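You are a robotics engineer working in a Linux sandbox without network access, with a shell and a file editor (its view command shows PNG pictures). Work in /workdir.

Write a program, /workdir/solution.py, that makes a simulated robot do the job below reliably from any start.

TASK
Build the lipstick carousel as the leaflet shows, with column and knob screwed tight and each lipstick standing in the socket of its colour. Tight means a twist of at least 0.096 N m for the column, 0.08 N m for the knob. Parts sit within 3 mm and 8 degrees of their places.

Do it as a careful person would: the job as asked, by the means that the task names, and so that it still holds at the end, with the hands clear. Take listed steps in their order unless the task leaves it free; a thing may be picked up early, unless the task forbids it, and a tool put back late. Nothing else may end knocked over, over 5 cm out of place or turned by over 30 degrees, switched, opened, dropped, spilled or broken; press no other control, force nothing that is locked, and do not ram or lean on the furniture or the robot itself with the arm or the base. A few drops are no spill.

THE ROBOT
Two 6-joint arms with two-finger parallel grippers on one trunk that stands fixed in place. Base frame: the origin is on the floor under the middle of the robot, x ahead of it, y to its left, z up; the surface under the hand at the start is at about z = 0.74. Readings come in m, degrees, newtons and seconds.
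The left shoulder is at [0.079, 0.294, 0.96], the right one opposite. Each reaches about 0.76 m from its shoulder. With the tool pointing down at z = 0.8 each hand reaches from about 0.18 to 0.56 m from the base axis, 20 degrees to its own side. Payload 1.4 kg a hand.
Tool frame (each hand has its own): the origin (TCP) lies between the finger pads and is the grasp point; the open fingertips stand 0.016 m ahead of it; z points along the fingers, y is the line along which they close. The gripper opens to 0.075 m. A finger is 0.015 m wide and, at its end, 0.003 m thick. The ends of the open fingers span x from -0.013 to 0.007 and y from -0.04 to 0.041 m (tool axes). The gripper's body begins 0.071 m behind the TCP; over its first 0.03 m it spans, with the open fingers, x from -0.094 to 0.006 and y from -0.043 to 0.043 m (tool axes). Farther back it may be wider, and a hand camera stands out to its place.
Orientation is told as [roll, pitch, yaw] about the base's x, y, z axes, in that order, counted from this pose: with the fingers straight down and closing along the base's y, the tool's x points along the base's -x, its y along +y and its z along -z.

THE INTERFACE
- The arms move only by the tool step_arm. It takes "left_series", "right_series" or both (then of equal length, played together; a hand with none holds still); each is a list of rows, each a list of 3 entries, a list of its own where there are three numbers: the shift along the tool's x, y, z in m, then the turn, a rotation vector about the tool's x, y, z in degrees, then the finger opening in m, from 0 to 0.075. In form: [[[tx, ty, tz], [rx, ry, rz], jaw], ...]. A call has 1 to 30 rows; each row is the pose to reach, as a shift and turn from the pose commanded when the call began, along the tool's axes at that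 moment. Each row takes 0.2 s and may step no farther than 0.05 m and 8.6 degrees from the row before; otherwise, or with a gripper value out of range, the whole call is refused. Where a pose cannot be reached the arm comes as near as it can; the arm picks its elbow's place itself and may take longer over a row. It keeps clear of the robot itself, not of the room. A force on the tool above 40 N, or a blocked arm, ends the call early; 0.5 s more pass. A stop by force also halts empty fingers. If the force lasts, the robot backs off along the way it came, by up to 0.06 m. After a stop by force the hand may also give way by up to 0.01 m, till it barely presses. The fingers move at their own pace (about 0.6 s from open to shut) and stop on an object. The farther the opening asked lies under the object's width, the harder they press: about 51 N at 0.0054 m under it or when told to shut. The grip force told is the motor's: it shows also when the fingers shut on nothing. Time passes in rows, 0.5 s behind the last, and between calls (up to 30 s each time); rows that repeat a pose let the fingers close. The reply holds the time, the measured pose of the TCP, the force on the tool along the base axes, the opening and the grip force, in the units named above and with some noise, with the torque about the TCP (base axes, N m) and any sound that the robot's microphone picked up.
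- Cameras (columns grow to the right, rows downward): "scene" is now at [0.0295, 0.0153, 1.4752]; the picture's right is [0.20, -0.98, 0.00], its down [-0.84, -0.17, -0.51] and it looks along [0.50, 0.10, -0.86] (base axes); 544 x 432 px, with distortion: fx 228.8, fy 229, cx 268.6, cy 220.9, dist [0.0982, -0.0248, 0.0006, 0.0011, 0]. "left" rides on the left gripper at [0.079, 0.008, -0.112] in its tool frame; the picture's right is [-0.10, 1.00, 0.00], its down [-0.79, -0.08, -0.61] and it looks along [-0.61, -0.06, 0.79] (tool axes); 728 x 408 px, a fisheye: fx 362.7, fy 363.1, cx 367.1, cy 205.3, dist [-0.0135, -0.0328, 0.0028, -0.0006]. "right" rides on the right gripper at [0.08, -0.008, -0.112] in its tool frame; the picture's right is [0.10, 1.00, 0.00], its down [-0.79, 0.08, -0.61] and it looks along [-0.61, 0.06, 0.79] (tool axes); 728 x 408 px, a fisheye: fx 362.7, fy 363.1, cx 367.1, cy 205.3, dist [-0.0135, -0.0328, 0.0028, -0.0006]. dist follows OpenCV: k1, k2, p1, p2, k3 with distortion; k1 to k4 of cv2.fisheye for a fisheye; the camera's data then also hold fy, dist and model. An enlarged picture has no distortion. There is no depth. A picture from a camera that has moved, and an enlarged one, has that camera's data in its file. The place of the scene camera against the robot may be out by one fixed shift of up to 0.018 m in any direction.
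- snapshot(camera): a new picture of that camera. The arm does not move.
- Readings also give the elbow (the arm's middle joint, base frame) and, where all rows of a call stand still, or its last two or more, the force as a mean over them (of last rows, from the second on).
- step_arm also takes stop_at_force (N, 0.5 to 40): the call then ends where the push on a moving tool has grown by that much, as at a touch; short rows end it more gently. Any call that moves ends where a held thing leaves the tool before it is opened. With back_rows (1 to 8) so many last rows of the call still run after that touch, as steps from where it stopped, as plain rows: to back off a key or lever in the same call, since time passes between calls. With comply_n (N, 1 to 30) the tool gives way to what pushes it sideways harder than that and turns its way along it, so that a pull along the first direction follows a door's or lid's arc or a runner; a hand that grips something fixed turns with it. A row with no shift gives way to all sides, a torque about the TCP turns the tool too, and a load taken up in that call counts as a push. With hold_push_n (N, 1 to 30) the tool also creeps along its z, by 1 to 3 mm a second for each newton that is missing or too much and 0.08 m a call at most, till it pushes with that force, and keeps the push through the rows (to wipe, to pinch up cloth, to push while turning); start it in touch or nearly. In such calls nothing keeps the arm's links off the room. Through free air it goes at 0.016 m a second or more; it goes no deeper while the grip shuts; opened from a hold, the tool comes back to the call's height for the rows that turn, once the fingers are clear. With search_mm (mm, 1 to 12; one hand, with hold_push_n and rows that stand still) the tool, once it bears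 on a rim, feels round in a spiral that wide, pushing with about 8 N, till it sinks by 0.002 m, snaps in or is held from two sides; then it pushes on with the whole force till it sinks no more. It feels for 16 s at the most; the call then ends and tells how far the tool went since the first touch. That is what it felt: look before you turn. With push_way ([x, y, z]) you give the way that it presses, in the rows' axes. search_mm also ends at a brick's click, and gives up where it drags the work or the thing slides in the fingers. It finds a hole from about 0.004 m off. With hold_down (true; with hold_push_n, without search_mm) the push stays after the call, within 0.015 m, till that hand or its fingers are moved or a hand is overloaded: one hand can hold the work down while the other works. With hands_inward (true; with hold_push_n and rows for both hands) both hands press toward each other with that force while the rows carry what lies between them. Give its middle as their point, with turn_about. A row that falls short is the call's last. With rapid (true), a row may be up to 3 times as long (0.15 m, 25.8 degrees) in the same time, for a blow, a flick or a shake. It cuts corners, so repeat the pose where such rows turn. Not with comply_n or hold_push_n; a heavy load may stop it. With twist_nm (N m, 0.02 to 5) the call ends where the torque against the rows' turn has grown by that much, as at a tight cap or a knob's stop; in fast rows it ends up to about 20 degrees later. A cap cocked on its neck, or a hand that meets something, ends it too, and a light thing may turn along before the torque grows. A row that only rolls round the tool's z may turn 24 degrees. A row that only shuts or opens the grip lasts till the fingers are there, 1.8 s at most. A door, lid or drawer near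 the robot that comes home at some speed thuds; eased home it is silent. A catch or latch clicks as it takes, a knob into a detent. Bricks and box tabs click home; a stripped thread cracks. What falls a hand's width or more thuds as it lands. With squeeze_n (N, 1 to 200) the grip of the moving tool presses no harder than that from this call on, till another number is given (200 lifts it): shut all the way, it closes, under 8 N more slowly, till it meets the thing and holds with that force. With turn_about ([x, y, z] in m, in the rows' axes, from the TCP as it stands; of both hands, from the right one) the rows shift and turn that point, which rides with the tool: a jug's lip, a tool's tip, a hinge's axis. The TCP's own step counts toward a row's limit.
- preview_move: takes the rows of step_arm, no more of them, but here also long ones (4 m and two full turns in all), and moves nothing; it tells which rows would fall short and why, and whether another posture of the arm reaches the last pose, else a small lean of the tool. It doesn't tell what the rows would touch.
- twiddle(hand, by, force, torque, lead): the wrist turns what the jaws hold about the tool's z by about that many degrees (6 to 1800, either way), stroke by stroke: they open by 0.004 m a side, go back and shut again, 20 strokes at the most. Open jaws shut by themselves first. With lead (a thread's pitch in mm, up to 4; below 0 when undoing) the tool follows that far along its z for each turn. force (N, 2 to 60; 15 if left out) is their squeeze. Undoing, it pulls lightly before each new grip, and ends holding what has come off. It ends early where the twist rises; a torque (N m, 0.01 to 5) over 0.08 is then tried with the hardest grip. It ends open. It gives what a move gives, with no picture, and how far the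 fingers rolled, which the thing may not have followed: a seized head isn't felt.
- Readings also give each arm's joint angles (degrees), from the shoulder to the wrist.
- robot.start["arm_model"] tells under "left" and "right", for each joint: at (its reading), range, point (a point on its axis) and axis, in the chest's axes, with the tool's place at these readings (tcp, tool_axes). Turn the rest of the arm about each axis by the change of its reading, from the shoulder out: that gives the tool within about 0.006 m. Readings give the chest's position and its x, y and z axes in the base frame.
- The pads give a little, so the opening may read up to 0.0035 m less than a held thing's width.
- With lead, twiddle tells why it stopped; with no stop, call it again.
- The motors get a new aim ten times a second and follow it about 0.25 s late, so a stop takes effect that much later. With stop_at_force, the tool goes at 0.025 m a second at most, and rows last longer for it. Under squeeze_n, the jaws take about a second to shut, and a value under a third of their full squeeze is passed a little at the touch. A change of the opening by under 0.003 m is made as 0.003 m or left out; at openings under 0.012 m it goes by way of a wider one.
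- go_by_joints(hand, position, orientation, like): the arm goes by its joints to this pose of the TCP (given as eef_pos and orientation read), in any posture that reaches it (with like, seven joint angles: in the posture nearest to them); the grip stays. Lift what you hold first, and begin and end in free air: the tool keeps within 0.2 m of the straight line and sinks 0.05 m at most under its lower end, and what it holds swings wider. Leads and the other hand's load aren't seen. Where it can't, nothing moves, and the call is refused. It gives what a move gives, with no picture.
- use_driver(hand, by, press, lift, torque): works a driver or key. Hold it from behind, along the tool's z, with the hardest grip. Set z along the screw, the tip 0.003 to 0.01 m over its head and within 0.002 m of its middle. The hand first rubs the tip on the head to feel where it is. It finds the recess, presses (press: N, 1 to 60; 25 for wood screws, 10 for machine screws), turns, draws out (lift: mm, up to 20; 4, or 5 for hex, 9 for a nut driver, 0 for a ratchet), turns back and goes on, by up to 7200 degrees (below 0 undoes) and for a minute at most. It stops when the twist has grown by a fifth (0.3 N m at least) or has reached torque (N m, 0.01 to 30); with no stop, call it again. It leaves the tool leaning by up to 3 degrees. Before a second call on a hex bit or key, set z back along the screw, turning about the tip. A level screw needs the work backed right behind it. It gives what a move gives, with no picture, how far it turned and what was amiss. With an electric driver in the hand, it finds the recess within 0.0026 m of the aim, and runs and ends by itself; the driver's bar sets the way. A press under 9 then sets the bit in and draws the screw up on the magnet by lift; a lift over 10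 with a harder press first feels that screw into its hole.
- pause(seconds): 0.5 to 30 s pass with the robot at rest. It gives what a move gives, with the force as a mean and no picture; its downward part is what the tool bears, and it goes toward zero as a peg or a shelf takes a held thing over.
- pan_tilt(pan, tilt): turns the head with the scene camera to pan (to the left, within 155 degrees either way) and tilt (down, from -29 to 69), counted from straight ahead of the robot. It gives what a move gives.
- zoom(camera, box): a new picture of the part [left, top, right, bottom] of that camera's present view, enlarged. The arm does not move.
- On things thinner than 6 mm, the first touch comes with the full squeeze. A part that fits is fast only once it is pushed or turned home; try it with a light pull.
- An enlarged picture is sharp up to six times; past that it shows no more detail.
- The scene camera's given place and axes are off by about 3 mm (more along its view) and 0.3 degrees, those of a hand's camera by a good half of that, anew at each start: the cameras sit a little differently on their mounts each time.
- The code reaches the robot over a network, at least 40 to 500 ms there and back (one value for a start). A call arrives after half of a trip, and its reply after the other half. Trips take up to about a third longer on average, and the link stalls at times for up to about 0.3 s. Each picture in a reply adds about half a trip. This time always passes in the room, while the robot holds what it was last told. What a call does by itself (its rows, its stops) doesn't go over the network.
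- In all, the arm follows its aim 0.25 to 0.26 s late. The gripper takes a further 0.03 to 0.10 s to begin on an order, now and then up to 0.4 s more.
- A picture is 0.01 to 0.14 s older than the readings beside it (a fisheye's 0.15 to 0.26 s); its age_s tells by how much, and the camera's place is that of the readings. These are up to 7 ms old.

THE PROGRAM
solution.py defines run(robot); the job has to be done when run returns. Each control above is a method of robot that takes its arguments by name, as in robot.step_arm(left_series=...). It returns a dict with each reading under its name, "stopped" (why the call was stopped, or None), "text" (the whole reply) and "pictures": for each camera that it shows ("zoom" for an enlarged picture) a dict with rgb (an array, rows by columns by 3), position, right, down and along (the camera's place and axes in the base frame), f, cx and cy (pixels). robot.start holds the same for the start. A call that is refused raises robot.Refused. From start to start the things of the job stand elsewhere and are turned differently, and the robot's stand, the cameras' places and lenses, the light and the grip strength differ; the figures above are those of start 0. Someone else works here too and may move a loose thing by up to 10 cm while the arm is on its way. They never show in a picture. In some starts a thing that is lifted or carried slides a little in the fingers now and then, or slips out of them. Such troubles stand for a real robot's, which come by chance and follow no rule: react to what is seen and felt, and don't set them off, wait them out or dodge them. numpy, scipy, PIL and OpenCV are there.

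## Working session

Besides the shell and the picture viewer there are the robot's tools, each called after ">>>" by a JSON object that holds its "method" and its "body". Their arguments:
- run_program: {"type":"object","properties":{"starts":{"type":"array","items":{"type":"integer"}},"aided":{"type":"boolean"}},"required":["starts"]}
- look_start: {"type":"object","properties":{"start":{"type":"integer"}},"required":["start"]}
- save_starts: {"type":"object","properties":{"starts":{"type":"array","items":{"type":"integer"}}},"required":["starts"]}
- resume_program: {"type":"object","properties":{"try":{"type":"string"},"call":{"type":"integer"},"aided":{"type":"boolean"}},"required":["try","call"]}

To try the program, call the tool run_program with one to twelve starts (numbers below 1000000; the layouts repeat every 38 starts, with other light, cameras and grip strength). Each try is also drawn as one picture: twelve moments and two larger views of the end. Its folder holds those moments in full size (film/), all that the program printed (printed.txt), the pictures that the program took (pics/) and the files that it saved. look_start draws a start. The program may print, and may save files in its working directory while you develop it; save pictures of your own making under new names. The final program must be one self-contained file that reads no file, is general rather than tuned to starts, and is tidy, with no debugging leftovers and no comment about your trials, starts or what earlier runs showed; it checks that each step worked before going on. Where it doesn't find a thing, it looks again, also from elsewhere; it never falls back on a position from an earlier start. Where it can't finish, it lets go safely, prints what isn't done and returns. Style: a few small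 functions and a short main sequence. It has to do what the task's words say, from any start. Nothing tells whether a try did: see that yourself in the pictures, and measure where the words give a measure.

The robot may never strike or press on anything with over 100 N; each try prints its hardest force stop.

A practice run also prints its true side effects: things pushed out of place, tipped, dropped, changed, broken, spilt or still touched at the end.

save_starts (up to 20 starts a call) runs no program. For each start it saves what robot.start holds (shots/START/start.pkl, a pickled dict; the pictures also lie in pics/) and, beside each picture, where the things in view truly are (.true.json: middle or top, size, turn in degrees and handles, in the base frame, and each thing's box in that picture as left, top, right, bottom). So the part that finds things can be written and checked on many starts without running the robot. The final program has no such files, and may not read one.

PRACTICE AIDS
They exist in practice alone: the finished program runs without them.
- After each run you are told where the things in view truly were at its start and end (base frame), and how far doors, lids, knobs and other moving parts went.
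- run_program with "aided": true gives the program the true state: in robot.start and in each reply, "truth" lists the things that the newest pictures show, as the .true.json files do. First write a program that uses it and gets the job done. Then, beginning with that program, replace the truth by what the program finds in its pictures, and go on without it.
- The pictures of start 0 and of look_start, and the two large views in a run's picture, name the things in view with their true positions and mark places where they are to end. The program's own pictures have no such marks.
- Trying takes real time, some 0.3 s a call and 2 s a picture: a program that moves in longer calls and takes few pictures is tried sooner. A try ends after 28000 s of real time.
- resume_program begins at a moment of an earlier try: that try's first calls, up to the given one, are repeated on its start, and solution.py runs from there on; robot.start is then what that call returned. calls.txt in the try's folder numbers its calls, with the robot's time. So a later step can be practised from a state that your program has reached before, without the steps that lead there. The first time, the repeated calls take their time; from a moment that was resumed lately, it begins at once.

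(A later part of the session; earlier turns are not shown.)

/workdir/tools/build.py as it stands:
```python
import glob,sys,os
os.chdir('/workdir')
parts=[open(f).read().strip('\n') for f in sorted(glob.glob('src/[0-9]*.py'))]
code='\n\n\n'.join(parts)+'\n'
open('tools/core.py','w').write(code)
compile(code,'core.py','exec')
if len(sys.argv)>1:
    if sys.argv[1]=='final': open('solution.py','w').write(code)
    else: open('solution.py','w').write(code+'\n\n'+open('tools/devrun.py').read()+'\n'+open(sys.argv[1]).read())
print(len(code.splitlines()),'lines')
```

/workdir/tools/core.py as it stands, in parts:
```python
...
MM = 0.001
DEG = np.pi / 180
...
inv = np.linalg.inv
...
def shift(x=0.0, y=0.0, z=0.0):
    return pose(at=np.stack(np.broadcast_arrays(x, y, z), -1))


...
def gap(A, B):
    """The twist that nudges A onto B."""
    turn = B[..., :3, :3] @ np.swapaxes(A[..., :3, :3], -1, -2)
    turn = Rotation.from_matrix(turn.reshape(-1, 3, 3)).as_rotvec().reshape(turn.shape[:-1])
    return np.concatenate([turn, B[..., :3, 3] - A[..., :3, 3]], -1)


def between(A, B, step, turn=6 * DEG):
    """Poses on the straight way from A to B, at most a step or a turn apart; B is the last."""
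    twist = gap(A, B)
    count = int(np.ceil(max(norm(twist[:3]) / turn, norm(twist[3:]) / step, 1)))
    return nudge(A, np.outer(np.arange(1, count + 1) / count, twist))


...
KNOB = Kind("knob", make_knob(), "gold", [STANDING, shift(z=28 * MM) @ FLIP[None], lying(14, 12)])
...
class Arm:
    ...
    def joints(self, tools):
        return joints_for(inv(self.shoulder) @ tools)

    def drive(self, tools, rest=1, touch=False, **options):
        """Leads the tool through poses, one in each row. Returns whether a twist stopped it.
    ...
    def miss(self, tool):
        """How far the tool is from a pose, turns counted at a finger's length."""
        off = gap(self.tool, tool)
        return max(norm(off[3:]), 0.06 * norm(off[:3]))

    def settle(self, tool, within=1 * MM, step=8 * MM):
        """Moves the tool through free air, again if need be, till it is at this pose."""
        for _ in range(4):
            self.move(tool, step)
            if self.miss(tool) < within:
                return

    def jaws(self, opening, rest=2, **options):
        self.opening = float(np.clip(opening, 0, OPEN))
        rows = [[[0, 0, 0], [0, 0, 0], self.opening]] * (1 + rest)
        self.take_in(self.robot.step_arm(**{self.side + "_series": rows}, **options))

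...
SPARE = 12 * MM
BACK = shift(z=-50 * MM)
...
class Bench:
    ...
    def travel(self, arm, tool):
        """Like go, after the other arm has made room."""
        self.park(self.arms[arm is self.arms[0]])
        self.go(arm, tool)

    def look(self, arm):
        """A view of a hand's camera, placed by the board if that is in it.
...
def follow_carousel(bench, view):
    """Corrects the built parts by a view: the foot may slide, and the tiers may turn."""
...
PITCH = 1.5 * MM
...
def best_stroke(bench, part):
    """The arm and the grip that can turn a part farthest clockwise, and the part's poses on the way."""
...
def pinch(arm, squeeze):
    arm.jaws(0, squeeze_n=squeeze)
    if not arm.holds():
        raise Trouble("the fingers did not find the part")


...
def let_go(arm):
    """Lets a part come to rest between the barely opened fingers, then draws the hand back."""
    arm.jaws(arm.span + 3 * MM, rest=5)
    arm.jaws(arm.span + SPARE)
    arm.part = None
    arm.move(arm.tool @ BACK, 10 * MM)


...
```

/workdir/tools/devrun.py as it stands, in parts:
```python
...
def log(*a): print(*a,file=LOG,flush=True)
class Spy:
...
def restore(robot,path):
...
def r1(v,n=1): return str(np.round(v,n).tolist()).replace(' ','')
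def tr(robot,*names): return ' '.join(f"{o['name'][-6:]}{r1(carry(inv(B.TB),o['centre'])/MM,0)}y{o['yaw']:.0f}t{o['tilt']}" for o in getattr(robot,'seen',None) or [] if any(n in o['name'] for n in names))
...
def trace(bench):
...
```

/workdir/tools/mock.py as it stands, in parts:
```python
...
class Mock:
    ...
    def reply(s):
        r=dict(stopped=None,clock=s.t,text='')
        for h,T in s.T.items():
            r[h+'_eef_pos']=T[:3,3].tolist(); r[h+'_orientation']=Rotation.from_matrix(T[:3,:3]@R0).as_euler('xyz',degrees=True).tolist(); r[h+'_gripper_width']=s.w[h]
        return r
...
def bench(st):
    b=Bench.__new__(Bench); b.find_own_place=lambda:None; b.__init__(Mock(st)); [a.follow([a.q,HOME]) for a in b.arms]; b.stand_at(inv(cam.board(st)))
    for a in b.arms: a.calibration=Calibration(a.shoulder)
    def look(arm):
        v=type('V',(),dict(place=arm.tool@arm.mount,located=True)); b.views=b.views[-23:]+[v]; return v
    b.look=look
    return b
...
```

```bash
cd /workdir; export PYTHONPATH=$PYTHONPATH:/workdir/tools OMP_NUM_THREADS=1; cat > tools/x13.py <<'E'
def run(robot):
    robot=Spy(robot); bench=restore(robot,'/workdir/runs/028_start5/cp_393.pkl'); trace(bench)
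    part=bench.part(KNOB); part.pose=shift(z=-9*MM)@part.pose
    for _ in range(5):
        arm,grip,places=best_stroke(bench,part)
        if arm.side=='left': break
    arm.span, arm.opening = grip["width"], grip["width"] + SPARE
    bench.travel(arm, places[0] @ grip["tool"] @ BACK)
    way = inv(part.pose) @ places @ grip["tool"]
    follow_carousel(bench, bench.look(arm)); way = part.pose @ way
    log('q',r1(arm.joints(way[[0,len(way)//2,-1]])/DEG,0))
    def truth():
        r=robot.snapshot(camera=arm.side); return tr(robot,'knob','foot')
    def st(): return f"{r1(gap(arm.read,arm.aim)*U)} T{r1(arm.reply[arm.side+'_torque'],2)} F{r1(arm.force,0)}"
    def stroke(way,squeeze,press,**kw):
        m=arm.miss(way[0])
        if m>1.5*MM: arm.settle(way[0]); log(f'  settle {m/MM:.1f} -> {arm.miss(way[0])/MM:.1f}',arm.reply['text'][:100] if arm.miss(way[0])>3*MM else '')
        pinch(arm,squeeze); a=st()
        sunk = np.minimum(np.arange(1, len(way) + 1) * 1.5 * MM, press)
        s=arm.drive(shift(z=-sunk)@way,touch=True,**kw); b=st()
        arm.jaws(arm.span+SPARE); c=st()
        arm.drive(way[np.argmin([arm.miss(tool) for tool in way])::-1])
        log(squeeze,kw or '',s,'| end',b,'| open',c,'|',truth())
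    slack=9*MM
    for k in range(17):
        stroke(shift(z=max(slack,0))@way,15,2*MM); slack-=PITCH*(len(way)-1)/48
    slow = np.concatenate([between(a, b, 1, 1.6 * DEG) for a, b in zip(way[:3], way[1:])])
    for sq,kw in ((15,{}),(22,{}),(35,{}),(50,{}),(35,dict(twist_nm=.1)),(35,dict(twist_nm=.1)),(35,dict(twist_nm=.16))):
        stroke(slow,sq,3*MM,**kw)
    let_go(arm)
E
python tools/build.py tools/x13.py
```

```text
2082 lines
```

>>> {"method": "resume_program", "body": {"try": "028_start5", "call": 393, "aided": true}}

```text
start 5: the program ran to its end; ended at 1210 s after 164 calls; force stops 0; side effects: none; picture: runs/029_start5/film.png
truly, at the start (base frame, m): bearing ring middle [0.363, 0.102, 0.756], turned -96.0 degrees; lower tier middle [0.411, 0.305, 0.767], turned 5.0 degrees; divider middle [0.428, 0.168, 0.782], turned 0.0 degrees; divider middle [0.428, 0.138, 0.782], turned 0.0 degrees; divider middle [0.428, 0.108, 0.782], turned 0.0 degrees; divider middle [0.428, 0.078, 0.782], turned 0.0 degrees; upper tier middle [0.34, -0.352, 0.764], turned 146.0 degrees; lipstick middle [0.425, -0.103, 0.788], turned -9.0 degrees; lipstick middle [0.466, -0.08, 0.788], turned -19.0 degrees; lipstick middle [0.516, -0.212, 0.755], turned 48.0 degrees; lipstick middle [0.23, -0.103, 0.75], turned -91.0 degrees; lipstick middle [0.446, -0.17, 0.788], turned -90.0 degrees; column middle [0.274, -0.153, 0.764], turned 78.0 degrees; knob middle [0.318, -0.2, 0.766], turned -90.0 degrees; carousel foot middle [0.38, -0.01, 0.785], turned -90.0 degrees; carousel board middle [0.38, -0.01, 0.752], turned -90.0 degrees
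truly, at the end (base frame, m): bearing ring middle [0.381, -0.01, 0.772], turned 104.0 degrees; lower tier middle [0.381, -0.009, 0.791], turned -105.0 degrees; divider middle [0.425, -0.019, 0.811], turned -15.0 degrees; divider middle [0.368, -0.053, 0.811], turned -105.0 degrees; divider middle [0.337, 0.005, 0.811], turned -15.0 degrees; divider middle [0.393, 0.035, 0.811], turned -106.0 degrees; upper tier middle [0.381, -0.01, 0.87], turned 158.0 degrees; lipstick middle [0.425, -0.103, 0.788], turned -9.0 degrees; lipstick middle [0.466, -0.08, 0.788], turned -19.0 degrees; lipstick middle [0.516, -0.211, 0.753], turned 64.0 degrees; lipstick middle [0.23, -0.103, 0.75], turned -91.0 degrees; lipstick middle [0.446, -0.17, 0.788], turned -90.0 degrees; column middle [0.381, -0.009, 0.851], turned -105.0 degrees; knob middle [0.381, -0.009, 0.897], turned -173.0 degrees; carousel foot middle [0.381, -0.009, 0.785], turned -96.0 degrees; carousel board middle [0.38, -0.01, 0.752], turned -90.0 degrees
```

```bash
cd /workdir; cat runs/029*/log.txt | sed 's/\.0\b//g; s/, /,/g; s/l foot/f/; s/False //; s/0\./\./g' | cut -c1-230
```

```text
 stroke right 157.5 deg at [-3,0,17] tilt 20
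 stroke right 157.5 deg at [-3,0,15] tilt 19
 stroke right 157.5 deg at [-3,0,15] tilt 19
 stroke right 157.5 deg at [-3,0,15] tilt 19
 stroke right 157.5 deg at [-3,0,15] tilt 19
   TRUTH call 396 divider at [45,-6,59] t6 off 6
   TRUTH call 396 knob at [0,1,154] t0 off 10
q [[41,36,-16,-24,18,79],[43,29,-4,-44,-2,-5],[45,36,-16,-23,-18,-82]]
  settle 42.2 -> .8 
15  | end [-.2,-.7,-.3,1.3,-1.1,-.1] T[.15,-.06,.04] F[-2,-4,-0] | open [-.4,-.6,-.1,.8,-.9,.7] T[0,.09,.04] F[2,2,1] | knob[0,1,153]y34t0 f[0,1,33]y-91t0
  settle 2 -> 1 
15  | end [-.5,-.1,-.1,.3,-.7,-.6] T[.01,0,.02] F[-1,-3,1] | open [-.3,-.1,-.2,.4,-.6,-.2] T[.01,0,.02] F[-0,-0,1] | knob[0,1,153]y-123t0 f[0,1,33]y-91t0
  settle 2.8 -> 1 
15  | end [-.6,.1,-.2,.8,-1.4,-2.4] T[-.07,.11,.06] F[3,4,6] | open [-.3,-.3,-.3,.9,-.5,-.9] T[.05,.03,0] F[-2,-2,-0] | knob[0,1,152]y80t0 f[0,1,33]y-91t0
  settle 1.6 -> .7 
15  | end [-.7,.1,-.3,.3,-1.4,-1] T[-.06,.13,.03] F[-0,-1,0] | open [-.2,-.2,-0,.5,-1.1,-.7] T[.05,-.01,.04] F[-2,-2,-1] | knob[0,1,152]y-77t0 f[0,1,33]y-91t0
  settle 2 -> .5 
15  | end [-.6,-.1,-.5,.6,-1.1,-.4] T[-.09,.13,.04] F[-1,-2,0] | open [-.3,-.3,-.2,.3,-.5,1.2] T[.03,.02,.02] F[2,2,0] | knob[0,1,151]y126t0 f[0,1,33]y-91t0
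  settle 2.8 -> .6 
15  | end [-.8,-.1,-.2,.5,-2.1,-1.6] T[-.02,.08,.07] F[2,2,4] | open [-.4,-.5,-0,.8,-1.3,-.5] T[.06,.03,.04] F[-2,-2,-0] | knob[0,1,150]y-30t0 f[0,1,33]y-91t0
15  | end [-.5,-.5,-.1,0,-1.4,-1.1] T[.13,-.03,.03] F[1,1,1] | open [-.4,-.5,-.1,.2,-1,-.5] T[.02,.02,.01] F[1,-1,1] | knob[0,1,150]y173t0 f[0,1,33]y-91t0
  settle 2 -> .9 
15  | end [-.5,-.5,-.2,.7,-1.3,-1.3] T[.08,-.01,.04] F[-5,-5,-1] | open [-.4,-.4,-.1,.4,-1,-1.4] T[.03,.03,.01] F[0,0,-0] | knob[0,1,149]y17t0 f[0,1,33]y-91t0
  settle 2.1 -> .7 
15  | end [-.6,-.6,-.4,.6,-1.9,-1.4] T[.15,-.07,.05] F[-2,-2,1] | open [-.3,-.2,-.1,-.4,-1.2,-1.5] T[.03,.04,.01] F[-1,-2,1] | knob[0,1,148]y-140t0 f[0,1,33]y-91t0
15  | end [-.4,.1,-.6,-.4,-.3,-1.6] T[-.06,.12,.05] F[-2,-2,2] | open [.1,-.2,-.4,-1.3,-.5,-.9] T[.02,0,.06] F[-2,-2,-0] | knob[0,1,148]y63t0 f[0,1,33]y-91t0
  settle 2.4 -> .8 
15  | end [-.6,-.6,-.3,1.3,-1.4,-.5] T[.04,-.04,.04] F[-2,-2,0] | open [-.2,-.2,.1,.8,-.7,-.9] T[.04,.02,.03] F[-1,-2,-0] | knob[1,1,147]y-94t0 f[1,1,33]y-91t0
  settle 1.8 -> 1.3 
15  | end [-.6,.1,-.4,-0,-1.5,-2.4] T[-.06,.11,.04] F[-1,-2,2] | open [-.2,-.3,-.1,-0,-1.2,-.3] T[.01,.02,0] F[-0,-0,-0] | knob[1,1,146]y109t0 f[1,1,33]y-91t0
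15  | end [-.3,-.2,-.3,-1.2,-.1,-1.5] T[.1,0,.04] F[-3,-2,0] | open [-.3,0,-0,-1.2,-.4,-1.6] T[.03,.03,.03] F[-2,-2,-1] | knob[1,1,146]y-48t0 f[1,1,33]y-91t0
15  | end [-.3,-.3,-1.1,-.1,-.8,-1.3] T[.06,.01,.19] F[-2,-1,1] | open [-0,-.2,-.6,-.7,-.5,-1.8] T[.03,.01,.04] F[-2,-2,-1] | knob[1,1,145]y-169t0 f[1,1,33]y-91t0
  settle 2 -> .7 
15  | end [-.1,-0,-1.2,.2,-.4,-.7] T[-.01,.02,.17] F[2,1,1] | open [-.2,-.1,-.5,-.4,.4,-.9] T[.01,.01,.02] F[-2,-2,-0] | knob[1,1,145]y-169t0 f[1,1,33]y-92t0
  settle 2.7 -> .9 
15  | end [-.2,-.1,-1.1,.7,-.8,-1] T[-.1,.1,.14] F[3,6,3] | open [-.1,-.2,-.7,.8,-.4,-.8] T[.02,.03,.07] F[-1,-2,0] | knob[1,1,145]y-169t0 f[1,1,33]y-92t0
  settle 2.7 -> .8 
15  | end [-.2,.2,-.9,-1.8,-1,-1.2] T[.04,.04,.17] F[3,3,2] | open [.2,-.2,-.2,-.3,.4,0] T[-.02,.02,.02] F[2,1,0] | knob[1,1,145]y-170t0 f[1,1,33]y-92t0
  settle 2.9 -> .5 
15  | end [.1,-.2,-.9,.7,.1,-1.7] T[.03,0,.18] F[1,2,3] | open [0,-.3,-.4,.3,.5,-2] T[-.03,.02,.06] F[-1,-2,-0] | knob[1,1,145]y-170t0 f[1,1,33]y-92t0
22  | end [-.4,.1,-1.3,.5,-1.2,-2.1] T[-.04,.06,.26] F[3,1,5] | open [-0,-.1,-.3,.7,-.7,-.8] T[.02,0,.03] F[-0,-1,0] | knob[1,1,145]y-170t0 f[1,1,33]y-92t0
35  | end [.1,.2,-2.5,.2,.5,-2.7] T[-.02,.18,.4] F[-1,-2,5] | open [-0,.2,-.4,.2,.2,-.3] T[-.02,.01,.04] F[-0,0,1] | knob[1,1,145]y-170t0 f[1,1,33]y-92t0
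50  | end [-.1,1,-3.2,-.2,-.3,-2.8] T[-.06,-.01,.62] F[2,-0,7] | open [.1,-.3,-.3,.8,-.3,-.3] T[.01,.03,.07] F[-1,-2,1] | knob[1,1,145]y-173t0 f[1,1,33]y-95t0
  settle 1.5 -> .6 
35 {'twist_nm': .1} | end [.1,.2,-2.4,-.9,.7,-2.4] T[.06,.02,.38] F[-2,-4,2] | open [-.2,-.2,-.5,-.1,-.1,-.8] T[-.03,.01,.04] F[1,0,2] | knob[1,1,145]y-173t0 f[1,1,33]y-96t0
   stopped 544 row 12 (right hand): torque
35 {'twist_nm': .1} True | end [0,0,0,0,0,0] T[-.02,-.05,-.07] F[-1,-1,1] | open [0,0,.1,-.2,.3,.3] T[-.01,-.05,.01] F[-0,-0,1] | knob[1,1,145]y-173t0 f[1,1,33]y-96t0
  settle 1.5 -> .5 
   stopped 551 row 3 (right hand): torque
35 {'twist_nm': .16} True | end [0,0,0,0,0,0] T[-.02,0,0] F[-3,-3,0] | open [-0,-.1,.3,.2,-.1,.2] T[0,.03,.01] F[1,1,0] | knob[1,1,145]y-173t0 f[1,1,33]y-96t0
```

```bash
cd /workdir; wc -l src/* tools/*.py; cat src/10_geometry.py src/20_shapes.py src/25_parts.py
```

```text
   121 src/10_geometry.py
   168 src/20_shapes.py
   111 src/25_parts.py
   295 src/30_vision.py
   212 src/35_finding.py
    57 src/40_gripper.py
   108 src/45_kinematics.py
   198 src/50_arm.py
   123 src/55_grips.py
   134 src/60_bench.py
   119 src/65_search.py
   126 src/68_planning.py
   189 src/70_handling.py
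    95 src/80_main.py
    75 tools/ba.py
    10 tools/build.py
    46 tools/cam.py
  2082 tools/core.py
    93 tools/dev.py
   132 tools/devrun.py
    18 tools/drive.py
     4 tools/ed.py
    31 tools/kin.py
    31 tools/mock.py
    14 tools/mont.py
     7 tools/off.py
    12 tools/show.py
    19 tools/sum.py
    14 tools/t_fill.py
    23 tools/t_find.py
    20 tools/t_plan.py
    16 tools/t_search.py
     7 tools/t_show.py
     8 tools/x1.py
     2 tools/x10.py
    22 tools/x11.py
     2 tools/x12.py
    30 tools/x13.py
    36 tools/x2.py
    12 tools/x3.py
    45 tools/x4.py
    13 tools/x5.py
    59 tools/x6.py
    52 tools/x7.py
    83 tools/x8.py
     2 tools/x9.py
    30 tools/x_survey.py
     2 tools/xall.py
    62 tools/xlib.py
  5170 total
"""Builds the lipstick carousel: ring, lower tier, dividers, column, upper tier, knob, lipsticks.

All places are 4x4 poses in the board's frame: the origin is where the post's axis meets the
board's top, x points away from the robot, z up. Lengths are in metres, angles in radians.
"""
import collections
import contextlib
import functools

import cv2
import numpy as np
from scipy import ndimage
from scipy.optimize import linear_sum_assignment
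from scipy.sparse.csgraph import dijkstra
from scipy.spatial.distance import cdist
from scipy.spatial.transform import Rotation

MM = 0.001
DEG = np.pi / 180
X, Y, Z = np.eye(3)
HERE = np.eye(4)
RANDOM = np.random.default_rng(0)
inv = np.linalg.inv
norm = np.linalg.norm


# ---------------------------------------------------------------- poses

def unit(v):
    return v / (norm(v, axis=-1, keepdims=True) + 1e-12)


def pose(turn=(0, 0, 0), at=(0, 0, 0)):
    """Poses from rotation vectors and places; stacks are allowed."""
    turn, at = np.broadcast_arrays(np.asarray(turn, float), np.asarray(at, float))
    T = np.tile(np.eye(4), turn.shape[:-1] + (1, 1))
    T[..., :3, :3] = Rotation.from_rotvec(turn.reshape(-1, 3).copy()).as_matrix().reshape(turn.shape + (3,))
    T[..., :3, 3] = at
    return T


def shift(x=0.0, y=0.0, z=0.0):
    return pose(at=np.stack(np.broadcast_arrays(x, y, z), -1))


def spin(axis, angle):
    return pose(np.multiply.outer(angle, axis))


def frame(z, at, x=X):
    """The pose at a place with this z axis and its x axis as near to the given one as may be."""
    z = unit(np.asarray(z, float))
    y = np.cross(z, x)
    y = unit(y if norm(y) > 1e-3 else np.cross(z, Y + Z / 2))
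    T = pose(at=at)
    T[:3, :3] = np.column_stack([np.cross(y, z), y, z])
    return T


def carry(T, points):
    """Points moved by a pose, or by each pose of a stack."""
    points = np.asarray(points, float)
    at = T[..., :3, 3] if points.ndim == 1 else T[..., None, :3, 3]
    return points @ np.swapaxes(T[..., :3, :3], -1, -2) + at


def nudge(T, twist):
    """A pose turned about its own origin by twist[:3] and shifted by twist[3:], in outer axes."""
    twist = np.asarray(twist, float)
    out = pose(twist[..., :3]) @ T
    out[..., :3, 3] = T[..., :3, 3] + twist[..., 3:]
    return out


def gap(A, B):
    """The twist that nudges A onto B."""
    turn = B[..., :3, :3] @ np.swapaxes(A[..., :3, :3], -1, -2)
    turn = Rotation.from_matrix(turn.reshape(-1, 3, 3)).as_rotvec().reshape(turn.shape[:-1])
    return np.concatenate([turn, B[..., :3, 3] - A[..., :3, 3]], -1)


def between(A, B, step, turn=6 * DEG):
    """Poses on the straight way from A to B, at most a step or a turn apart; B is the last."""
    twist = gap(A, B)
    count = int(np.ceil(max(norm(twist[:3]) / turn, norm(twist[3:]) / step, 1)))
    return nudge(A, np.outer(np.arange(1, count + 1) / count, twist))


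def spread(turn, move, axes=np.eye(3)):
    """The covariance of a twist, from standard deviations about and along the given axes."""
    both = np.kron(np.eye(2), axes)
    return both @ np.diag(np.r_[np.ones(3) * turn, np.ones(3) * move] ** 2) @ both.T


def repivot(offset):
    """Maps a twist about one point to the same motion told about a point this much farther on."""
    A = np.eye(6)
    A[3:, :3] = np.cross(offset, np.eye(3))
    return A


def angle_between(a, b):
    return np.arccos(np.clip(unit(a) @ unit(b), -1, 1))


def wrap(angle, period=2 * np.pi):
    return (angle + period / 2) % period - period / 2


def grid(*axes):
    """All combinations of the given values, one in each row."""
    return np.stack(np.meshgrid(*axes, indexing="ij"), -1).reshape(-1, len(axes))


def circle(count):
    turn = np.arange(count) * 2 * np.pi / count
    return np.column_stack([np.cos(turn), np.sin(turn), 0 * turn])


class Trouble(Exception):
    """A step did not work out."""
# ---------------------------------------------------------------- shapes

class Shape:
    """A rigid thing: solids for clearance and hiding, and the edges by which pictures show it.

    The methods that build it take millimetres. Each edge names the colour on its inner side.
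    """

    def __init__(self):
        self.tubes, self.boxes, self.balls = np.zeros((0, 6)), np.zeros((0, 6)), np.zeros((0, 4))
        self.rims, self.domes, self.flanks, self.bands, self.lines = [], [], [], [], []
        self.low, self.high = np.zeros(3), np.zeros(3)

    def reach_to(self, low, high):
        self.low, self.high = np.minimum(self.low, low), np.maximum(self.high, high)
        return self

    def tube(self, outer, low, high, inner=None, at=(0, 0)):
        inner = -outer if inner is None else inner
        row = [*at, (outer + inner) / 2, (outer - inner) / 2, (high + low) / 2, (high - low) / 2]
        self.tubes = np.vstack([self.tubes, np.array(row) * MM])
        return self.reach_to(np.r_[np.subtract(at, outer), low] * MM, np.r_[np.add(at, outer), high] * MM)

    def box(self, low, high):
        low, high = np.minimum(low, high) * MM, np.maximum(low, high) * MM
        self.boxes = np.vstack([self.boxes, np.r_[high + low, high - low] / 2])
        return self.reach_to(low, high)

    def of_balls(self, balls):
        """Rows of x, y, z and radius, in metres."""
        self.balls = balls
        self.low, self.high = (balls[:, :3] - balls[:, 3:]).min(0), (balls[:, :3] + balls[:, 3:]).max(0)
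        return self

    def rim(self, radius, height, colour, at=(0, 0), outline=False):
        """A level circle. With a radius below 0 it rims a hole; outline keeps only the far side
        (1) or the near side (-1)."""
        self.rims.append((np.r_[at, height] * MM, radius * MM, colour, outline))
        return self

    def dome(self, radius, low, high, colour):
        """The outline of the upper half of an ellipsoid."""
        self.domes.append((low * MM * Z, np.array([radius, radius, high - low]) * MM, colour))
        return self

    def flank(self, start, end, radius, colour, side=None):
        """The two sides of a round bar as the eye sees them, or only the one toward side."""
        self.flanks.append((np.array(start) * MM, np.array(end) * MM, radius * MM, colour, side))
        return self

    def line(self, start, end, out, colour):
        self.lines.append((np.array(start) * MM, np.array(end) * MM, np.array(out, float), colour))
        return self

    def band(self, radius, low, high, colour):
        """The two edges of a band round a bar of this colour."""
        self.bands += [(radius * MM, low * MM, Z, colour), (radius * MM, high * MM, -Z, colour)]
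        return self

    def bar(self, radius, low, high, colour, bevel=0.8):
        """An upright round bar with its whole outline."""
        self.tube(radius, low, high).flank((0, 0, low + 2), (0, 0, high - 2), radius, colour)
        return self.rim(radius, low + bevel, colour, outline=-1).rim(radius, high - bevel, colour, outline=1)

    def distance(self, points):
        """How far points in the shape's own frame lie outside it."""
        p = points.astype(np.float32)[..., None, :]
        best = np.full(points.shape[:-1], 9.0, np.float32)
        if len(self.tubes):
            x, y, middle, wall, level, height = self.tubes.T.astype(np.float32)
            a = np.abs(np.hypot(p[..., 0] - x, p[..., 1] - y) - middle) - wall
            b = np.abs(p[..., 2] - level) - height
            best = np.where((a > 0) & (b > 0), np.hypot(a, b), np.maximum(a, b)).min(-1)
        if len(self.boxes):
            boxes = self.boxes.astype(np.float32)
            a, b, c = (np.abs(p[..., i] - boxes[:, i]) - boxes[:, i + 3] for i in range(3))
            out = np.sqrt(np.maximum(a, 0) ** 2 + np.maximum(b, 0) ** 2 + np.maximum(c, 0) ** 2)
            best = np.minimum(best, (out + np.minimum(np.maximum(np.maximum(a, b), c), 0)).min(-1))
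        if len(self.balls):
            best = np.minimum(best, (cdist(points, self.balls[:, :3]) - self.balls[:, 3]).min(-1))
        return best

    def skin(self):
        """Points on the outside, as balls of no size."""
        points = []
        for x, y, middle, wall, level, height in self.tubes:
            round_it = (middle + wall) * circle(int(8 + (middle + wall) / (2.5 * MM))) + [x, y, level]
            points += [round_it + z * Z for z in np.linspace(-height, height, 2 + int(height / (8 * MM)))]
        for box in self.boxes:
            points.append(box[:3] + grid(*(np.linspace(-a, a, 2 + int(a / (8 * MM))) for a in box[3:])))
        return np.pad(np.vstack(points), ((0, 0), (0, 1)))

    def edges(self, eye, pitch):
        """Points on the edges, about pitch apart, with directions along and out, and colours."""
        found = []

        def stretch(start, end, out, colour):
            count = int(np.clip(norm(end - start) / pitch, 3, 110))
            points = start + np.outer((np.arange(count) + 0.5) / count, end - start)
            found.append((points, np.tile(unit(end - start), (count, 1)), np.tile(out, (count, 1)), colour))

        for middle, radius, colour, outline in self.rims:
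            out = circle(int(np.clip(2 * np.pi * abs(radius) / pitch, 12, 140)))
            if outline:
                facing = ((eye - middle - radius * out) * out).sum(1) > 0
                out = out[facing == (outline * (eye[2] - middle[2]) < 0)]
            found.append((middle + abs(radius) * out, np.cross(Z, out), np.sign(radius) * out, colour))
        for middle, scale, colour in self.domes:
            toward = (eye - middle) / scale
            cos = 1 / max(norm(toward), 1)
            ball = carry(frame(toward, cos * unit(toward)), np.sqrt(1 - cos ** 2) * circle(int(7 * scale[0] / pitch) + 9))
            ball = ball[ball[:, 2] > 0]
            out = unit(ball / scale)
            found.append((middle + scale * ball, unit(np.cross(out, eye - middle - scale * ball)), out, colour))
        for start, end, radius, colour, side in self.flanks:
            along = unit(end - start)
            toward = eye - start - ((eye - start) @ along) * along
            cos = radius / max(norm(toward), radius)
            if cos < 1:
                for sign in (-1, 1):
                    out = cos * unit(toward) + sign * np.sqrt(1 - cos ** 2) * np.cross(along, unit(toward))
                    if side is None or min(out @ np.transpose(side)) > 0:
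                        stretch(start + radius * out, end + radius * out, out, colour)
        for radius, level, out, colour in self.bands:
            front = circle(40)[circle(40) @ unit(eye * [1, 1, 0]) > 0.5]
            found.append((radius * front + level * Z, np.cross(Z, front), np.tile(out, (len(front), 1)), colour))
        for line in self.lines:
            stretch(*line)
        colours = np.concatenate([np.full(len(edge[0]), edge[3], object) for edge in found])
        return *(np.vstack([edge[i] for edge in found]) for i in range(3)), colours


def bounds(shape, T):
    middle, half = carry(T, (shape.high + shape.low) / 2), np.abs(T[:3, :3]) @ (shape.high - shape.low) / 2
    return middle - half, middle + half


def nearby(points, things, reach):
    """Those of the things that come within reach of the box round the points."""
    low, high = points.min(0) - reach, points.max(0) + reach
    return [thing for thing in things for a, b in [bounds(*thing)] if (a < high).all() and (b > low).all()]


def clearance(points, things, most=30 * MM):
    """The distance from points to the nearest of things, a list of (shape, pose), up to most."""
    flat = points.reshape(-1, 3).astype(np.float32)
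    best = np.broadcast_to(most, points.shape[:-1]).astype(np.float32).reshape(-1)
    columns = np.ascontiguousarray(flat.T)
    for shape, T in things:
        low, high = np.float32(bounds(shape, T))[..., None]
        near = np.flatnonzero(((columns + best > low) & (columns - best < high)).all(0))
        if len(near):
            best[near] = np.minimum(best[near], shape.distance((flat[near] - T[:3, 3]) @ T[:3, :3]))
    return best.reshape(points.shape[:-1])


def room_for(balls, poses, things, most=30 * MM):
    """For each pose of a set of balls, how far the set stays clear of things."""
    return (clearance(carry(poses, balls[:, :3]), things, most + balls[:, 3]) - balls[:, 3]).min(-1)


def in_sight(eye, points, things):
    """Which of the points the eye can see past things."""
    if not len(points):
        return np.zeros(0, bool)
    steps = np.r_[1.5, 2.3, 3.2, 4.5, 6, 8, np.arange(10, 40, 2.5), np.arange(40, 110, 4)] * MM
    rays = points[:, None] + steps[:, None] * unit(eye - points)[:, None]
    return clearance(rays, nearby(rays[:, [0, -1]].reshape(-1, 3), things, 0), 1 * MM).min(1) >= 0
# ---------------------------------------------------------------- the kit, in millimetres

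TABLE = -12 * MM
HOLDERS = [(66, -108), (66, -160), (66, -212), (8, -108), (8, -160)]
PEGS = [(-62, -108), (-62, -190)]
RACK = [(48, 88), (48, 118), (48, 148), (48, 178)]


def make_board():
    """The board with its holders, pegs and rack, and the rim of the foot where that belongs."""
    s = Shape().box((-99.3, -389.3, -12), (99.3, 389.3, 0))
    for sign in (-1, 1):
        for level, way in ((-1, Z), (-9, -Z)):
            s.flank((sign * 98.6, -385, level), (sign * 98.6, 385, level), 1, "board", [sign * X, way])
            s.flank((-95, sign * 388.5, level), (95, sign * 388.5, level), 1, "board", [sign * Y, way])
    s.rim(59.8, 14, "bright", outline=1).rim(60.1, 13.7, "bright", outline=-1)
    for at in HOLDERS:
        s.tube(14.8, 0, 7.5, 10.8, at).rim(14.8, 7.8, "bright", at).rim(-10.75, 7.9, "bright", at)
    for at in PEGS:
        s.tube(4.5, 0, 8, at=at).rim(4.5, 8.3, "bright", at)
    for x, y in RACK:
        for sign in (-1, 1):
            s.box((x - 20, y + sign * 2, 0), (x + 20, y + sign * 5, 12))
    return s


def beyond_board(x, y):
    return np.maximum(np.abs(x) - 0.1, np.abs(y) - 0.39)


BOARD = make_board()
ROOM = (Shape().box((-235, -600, -200), (600, 600, -12)).box((-900, -800, -200), (800, -585, 900))
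        .box((-900, 660, -200), (800, 800, 900)).box((570, -800, -200), (800, 800, 900)))
STAND = (Shape().box((-80, -422, 795), (167, 422, 860)).tube(35, 850, 1600, at=(-35, 0))
         .tube(45, 850, 975, at=(60, 300)).tube(45, 850, 975, at=(60, -300)))


def make_foot():
    s = Shape().tube(59.8, 0, 13.7).tube(5, 12, 66)
    return s.rim(59.8, 14, "bright", outline=1).rim(60.1, 13.7, "bright", outline=-1)


def make_ring():
    return Shape().tube(23.9, 0, 7.7, 5.8).rim(23.9, 7.7, "bright").rim(-5.6, 7.7, "bright")


def make_lower_tier():
    s = Shape().tube(77.5, 0, 5, 5.6).tube(77, 0, 19.6, 74.8).tube(13.8, 0, 29.3, 5.6)
    s.rim(77.2, 19.9, "bright").rim(-74.3, 19.9, "bright").rim(78.1, 2, "bright", outline=-1)
    s.rim(13.9, 29.4, "bright").rim(-5.4, 29.5, "bright")
    for way in circle(4):
        for side in np.outer((-1, 1), np.cross(Z, way)):
            s.box(16.8 * way + 2 * side, 73.2 * way + 4.8 * side + 14.6 * Z)
            for off, out in ((1.85, -side), (5, side)):
                s.line(22 * way + off * side + 14.9 * Z, 68 * way + off * side + 14.9 * Z, out, "bright")
    return s


SOCKETS = 42 * circle(5)[:, :2]


def make_upper_tier():
    s = Shape().tube(57.8, 0, 4.5, 5.6).tube(12.3, 0, 23.5, 5.6)
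    s.rim(58, 4.7, "bright", outline=1).rim(58, 3.5, "bright", outline=-1)
    s.rim(12.4, 23.6, "any").rim(-5.4, 23.6, "bright")
    for at in SOCKETS:
        s.tube(13.4, 0, 21.3, 10.8, at)
        for side, level in ((1, 21.6), (-1, 19.5)):
            s.rim(13.7, level, "vivid", at, side).rim(-10.2, level, "vivid", at, side)
    return s


def make_divider():
    s = Shape().box((-25, -1.5, 0), (25, 1.5, 60))
    for y in (-1.5, 1.5):
        s.line((-22, y, 60), (22, y, 60), Z + Y * y, "any")
        for sign in (-1, 1):
            s.line((sign * 25, y, 14), (sign * 25, y, 57), sign * X + Y * y, "any")
    for x, z in grid([-25, 25], [0, 60]):
        s.line((x, -1, z), (x, 1, z), unit(np.array([x, 0, z - 30])), "rose")
    return s


def make_column():
    s = Shape().bar(12.4, 0, 50, "gold").rim(-5.3, 0, "any")
    return s.tube(5, 0, 86).flank((0, 0, 53), (0, 0, 84), 4.9, "gold").rim(4.8, 85.5, "gold", outline=1)


def make_knob():
    s = Shape().tube(13.3, 11.5, 24.2).tube(6, 0, 27).tube(9.6, 0, 16).dome(13.7, 23.2, 27.4, "gold")
    s.flank((0, 0, 13), (0, 0, 23), 13.6, "gold").flank((0, 0, 1), (0, 0, 7), 9.8, "gold")
    s.rim(13.7, 11.7, "gold", outline=-1).rim(13.8, 24.8, "any", outline=-1)
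    return s.rim(10, 0, "any").rim(-5.45, 0, "any")


def make_lipstick(colour):
    s = Shape().tube(9.7, 0, 72).rim(9.8, 0.5, colour, outline=-1).rim(9.3, 71, colour, outline=1)
    s.flank((0, 0, 2), (0, 0, 18), 9.7, colour).flank((0, 0, 29), (0, 0, 70), 9.55, colour)
    return s.band(10, 19.8, 26.5, colour)


def make_leaflet():
    """The sheet, from the middle of its lower edge, with the wedge that it lies on."""
    s = Shape().box((-8, -211, -200), (297, 211, 0)).line((0, -205, 0), (0, 205, 0), -X, "white")
    for sign in (-1, 1):
        s.line((5, sign * 210, 0), (290, sign * 210, 0), sign * Y, "white")
    return s


LEAFLET = make_leaflet()
SLOPE = shift(z=-6 * MM) @ spin(Y, -60 * DEG)
```

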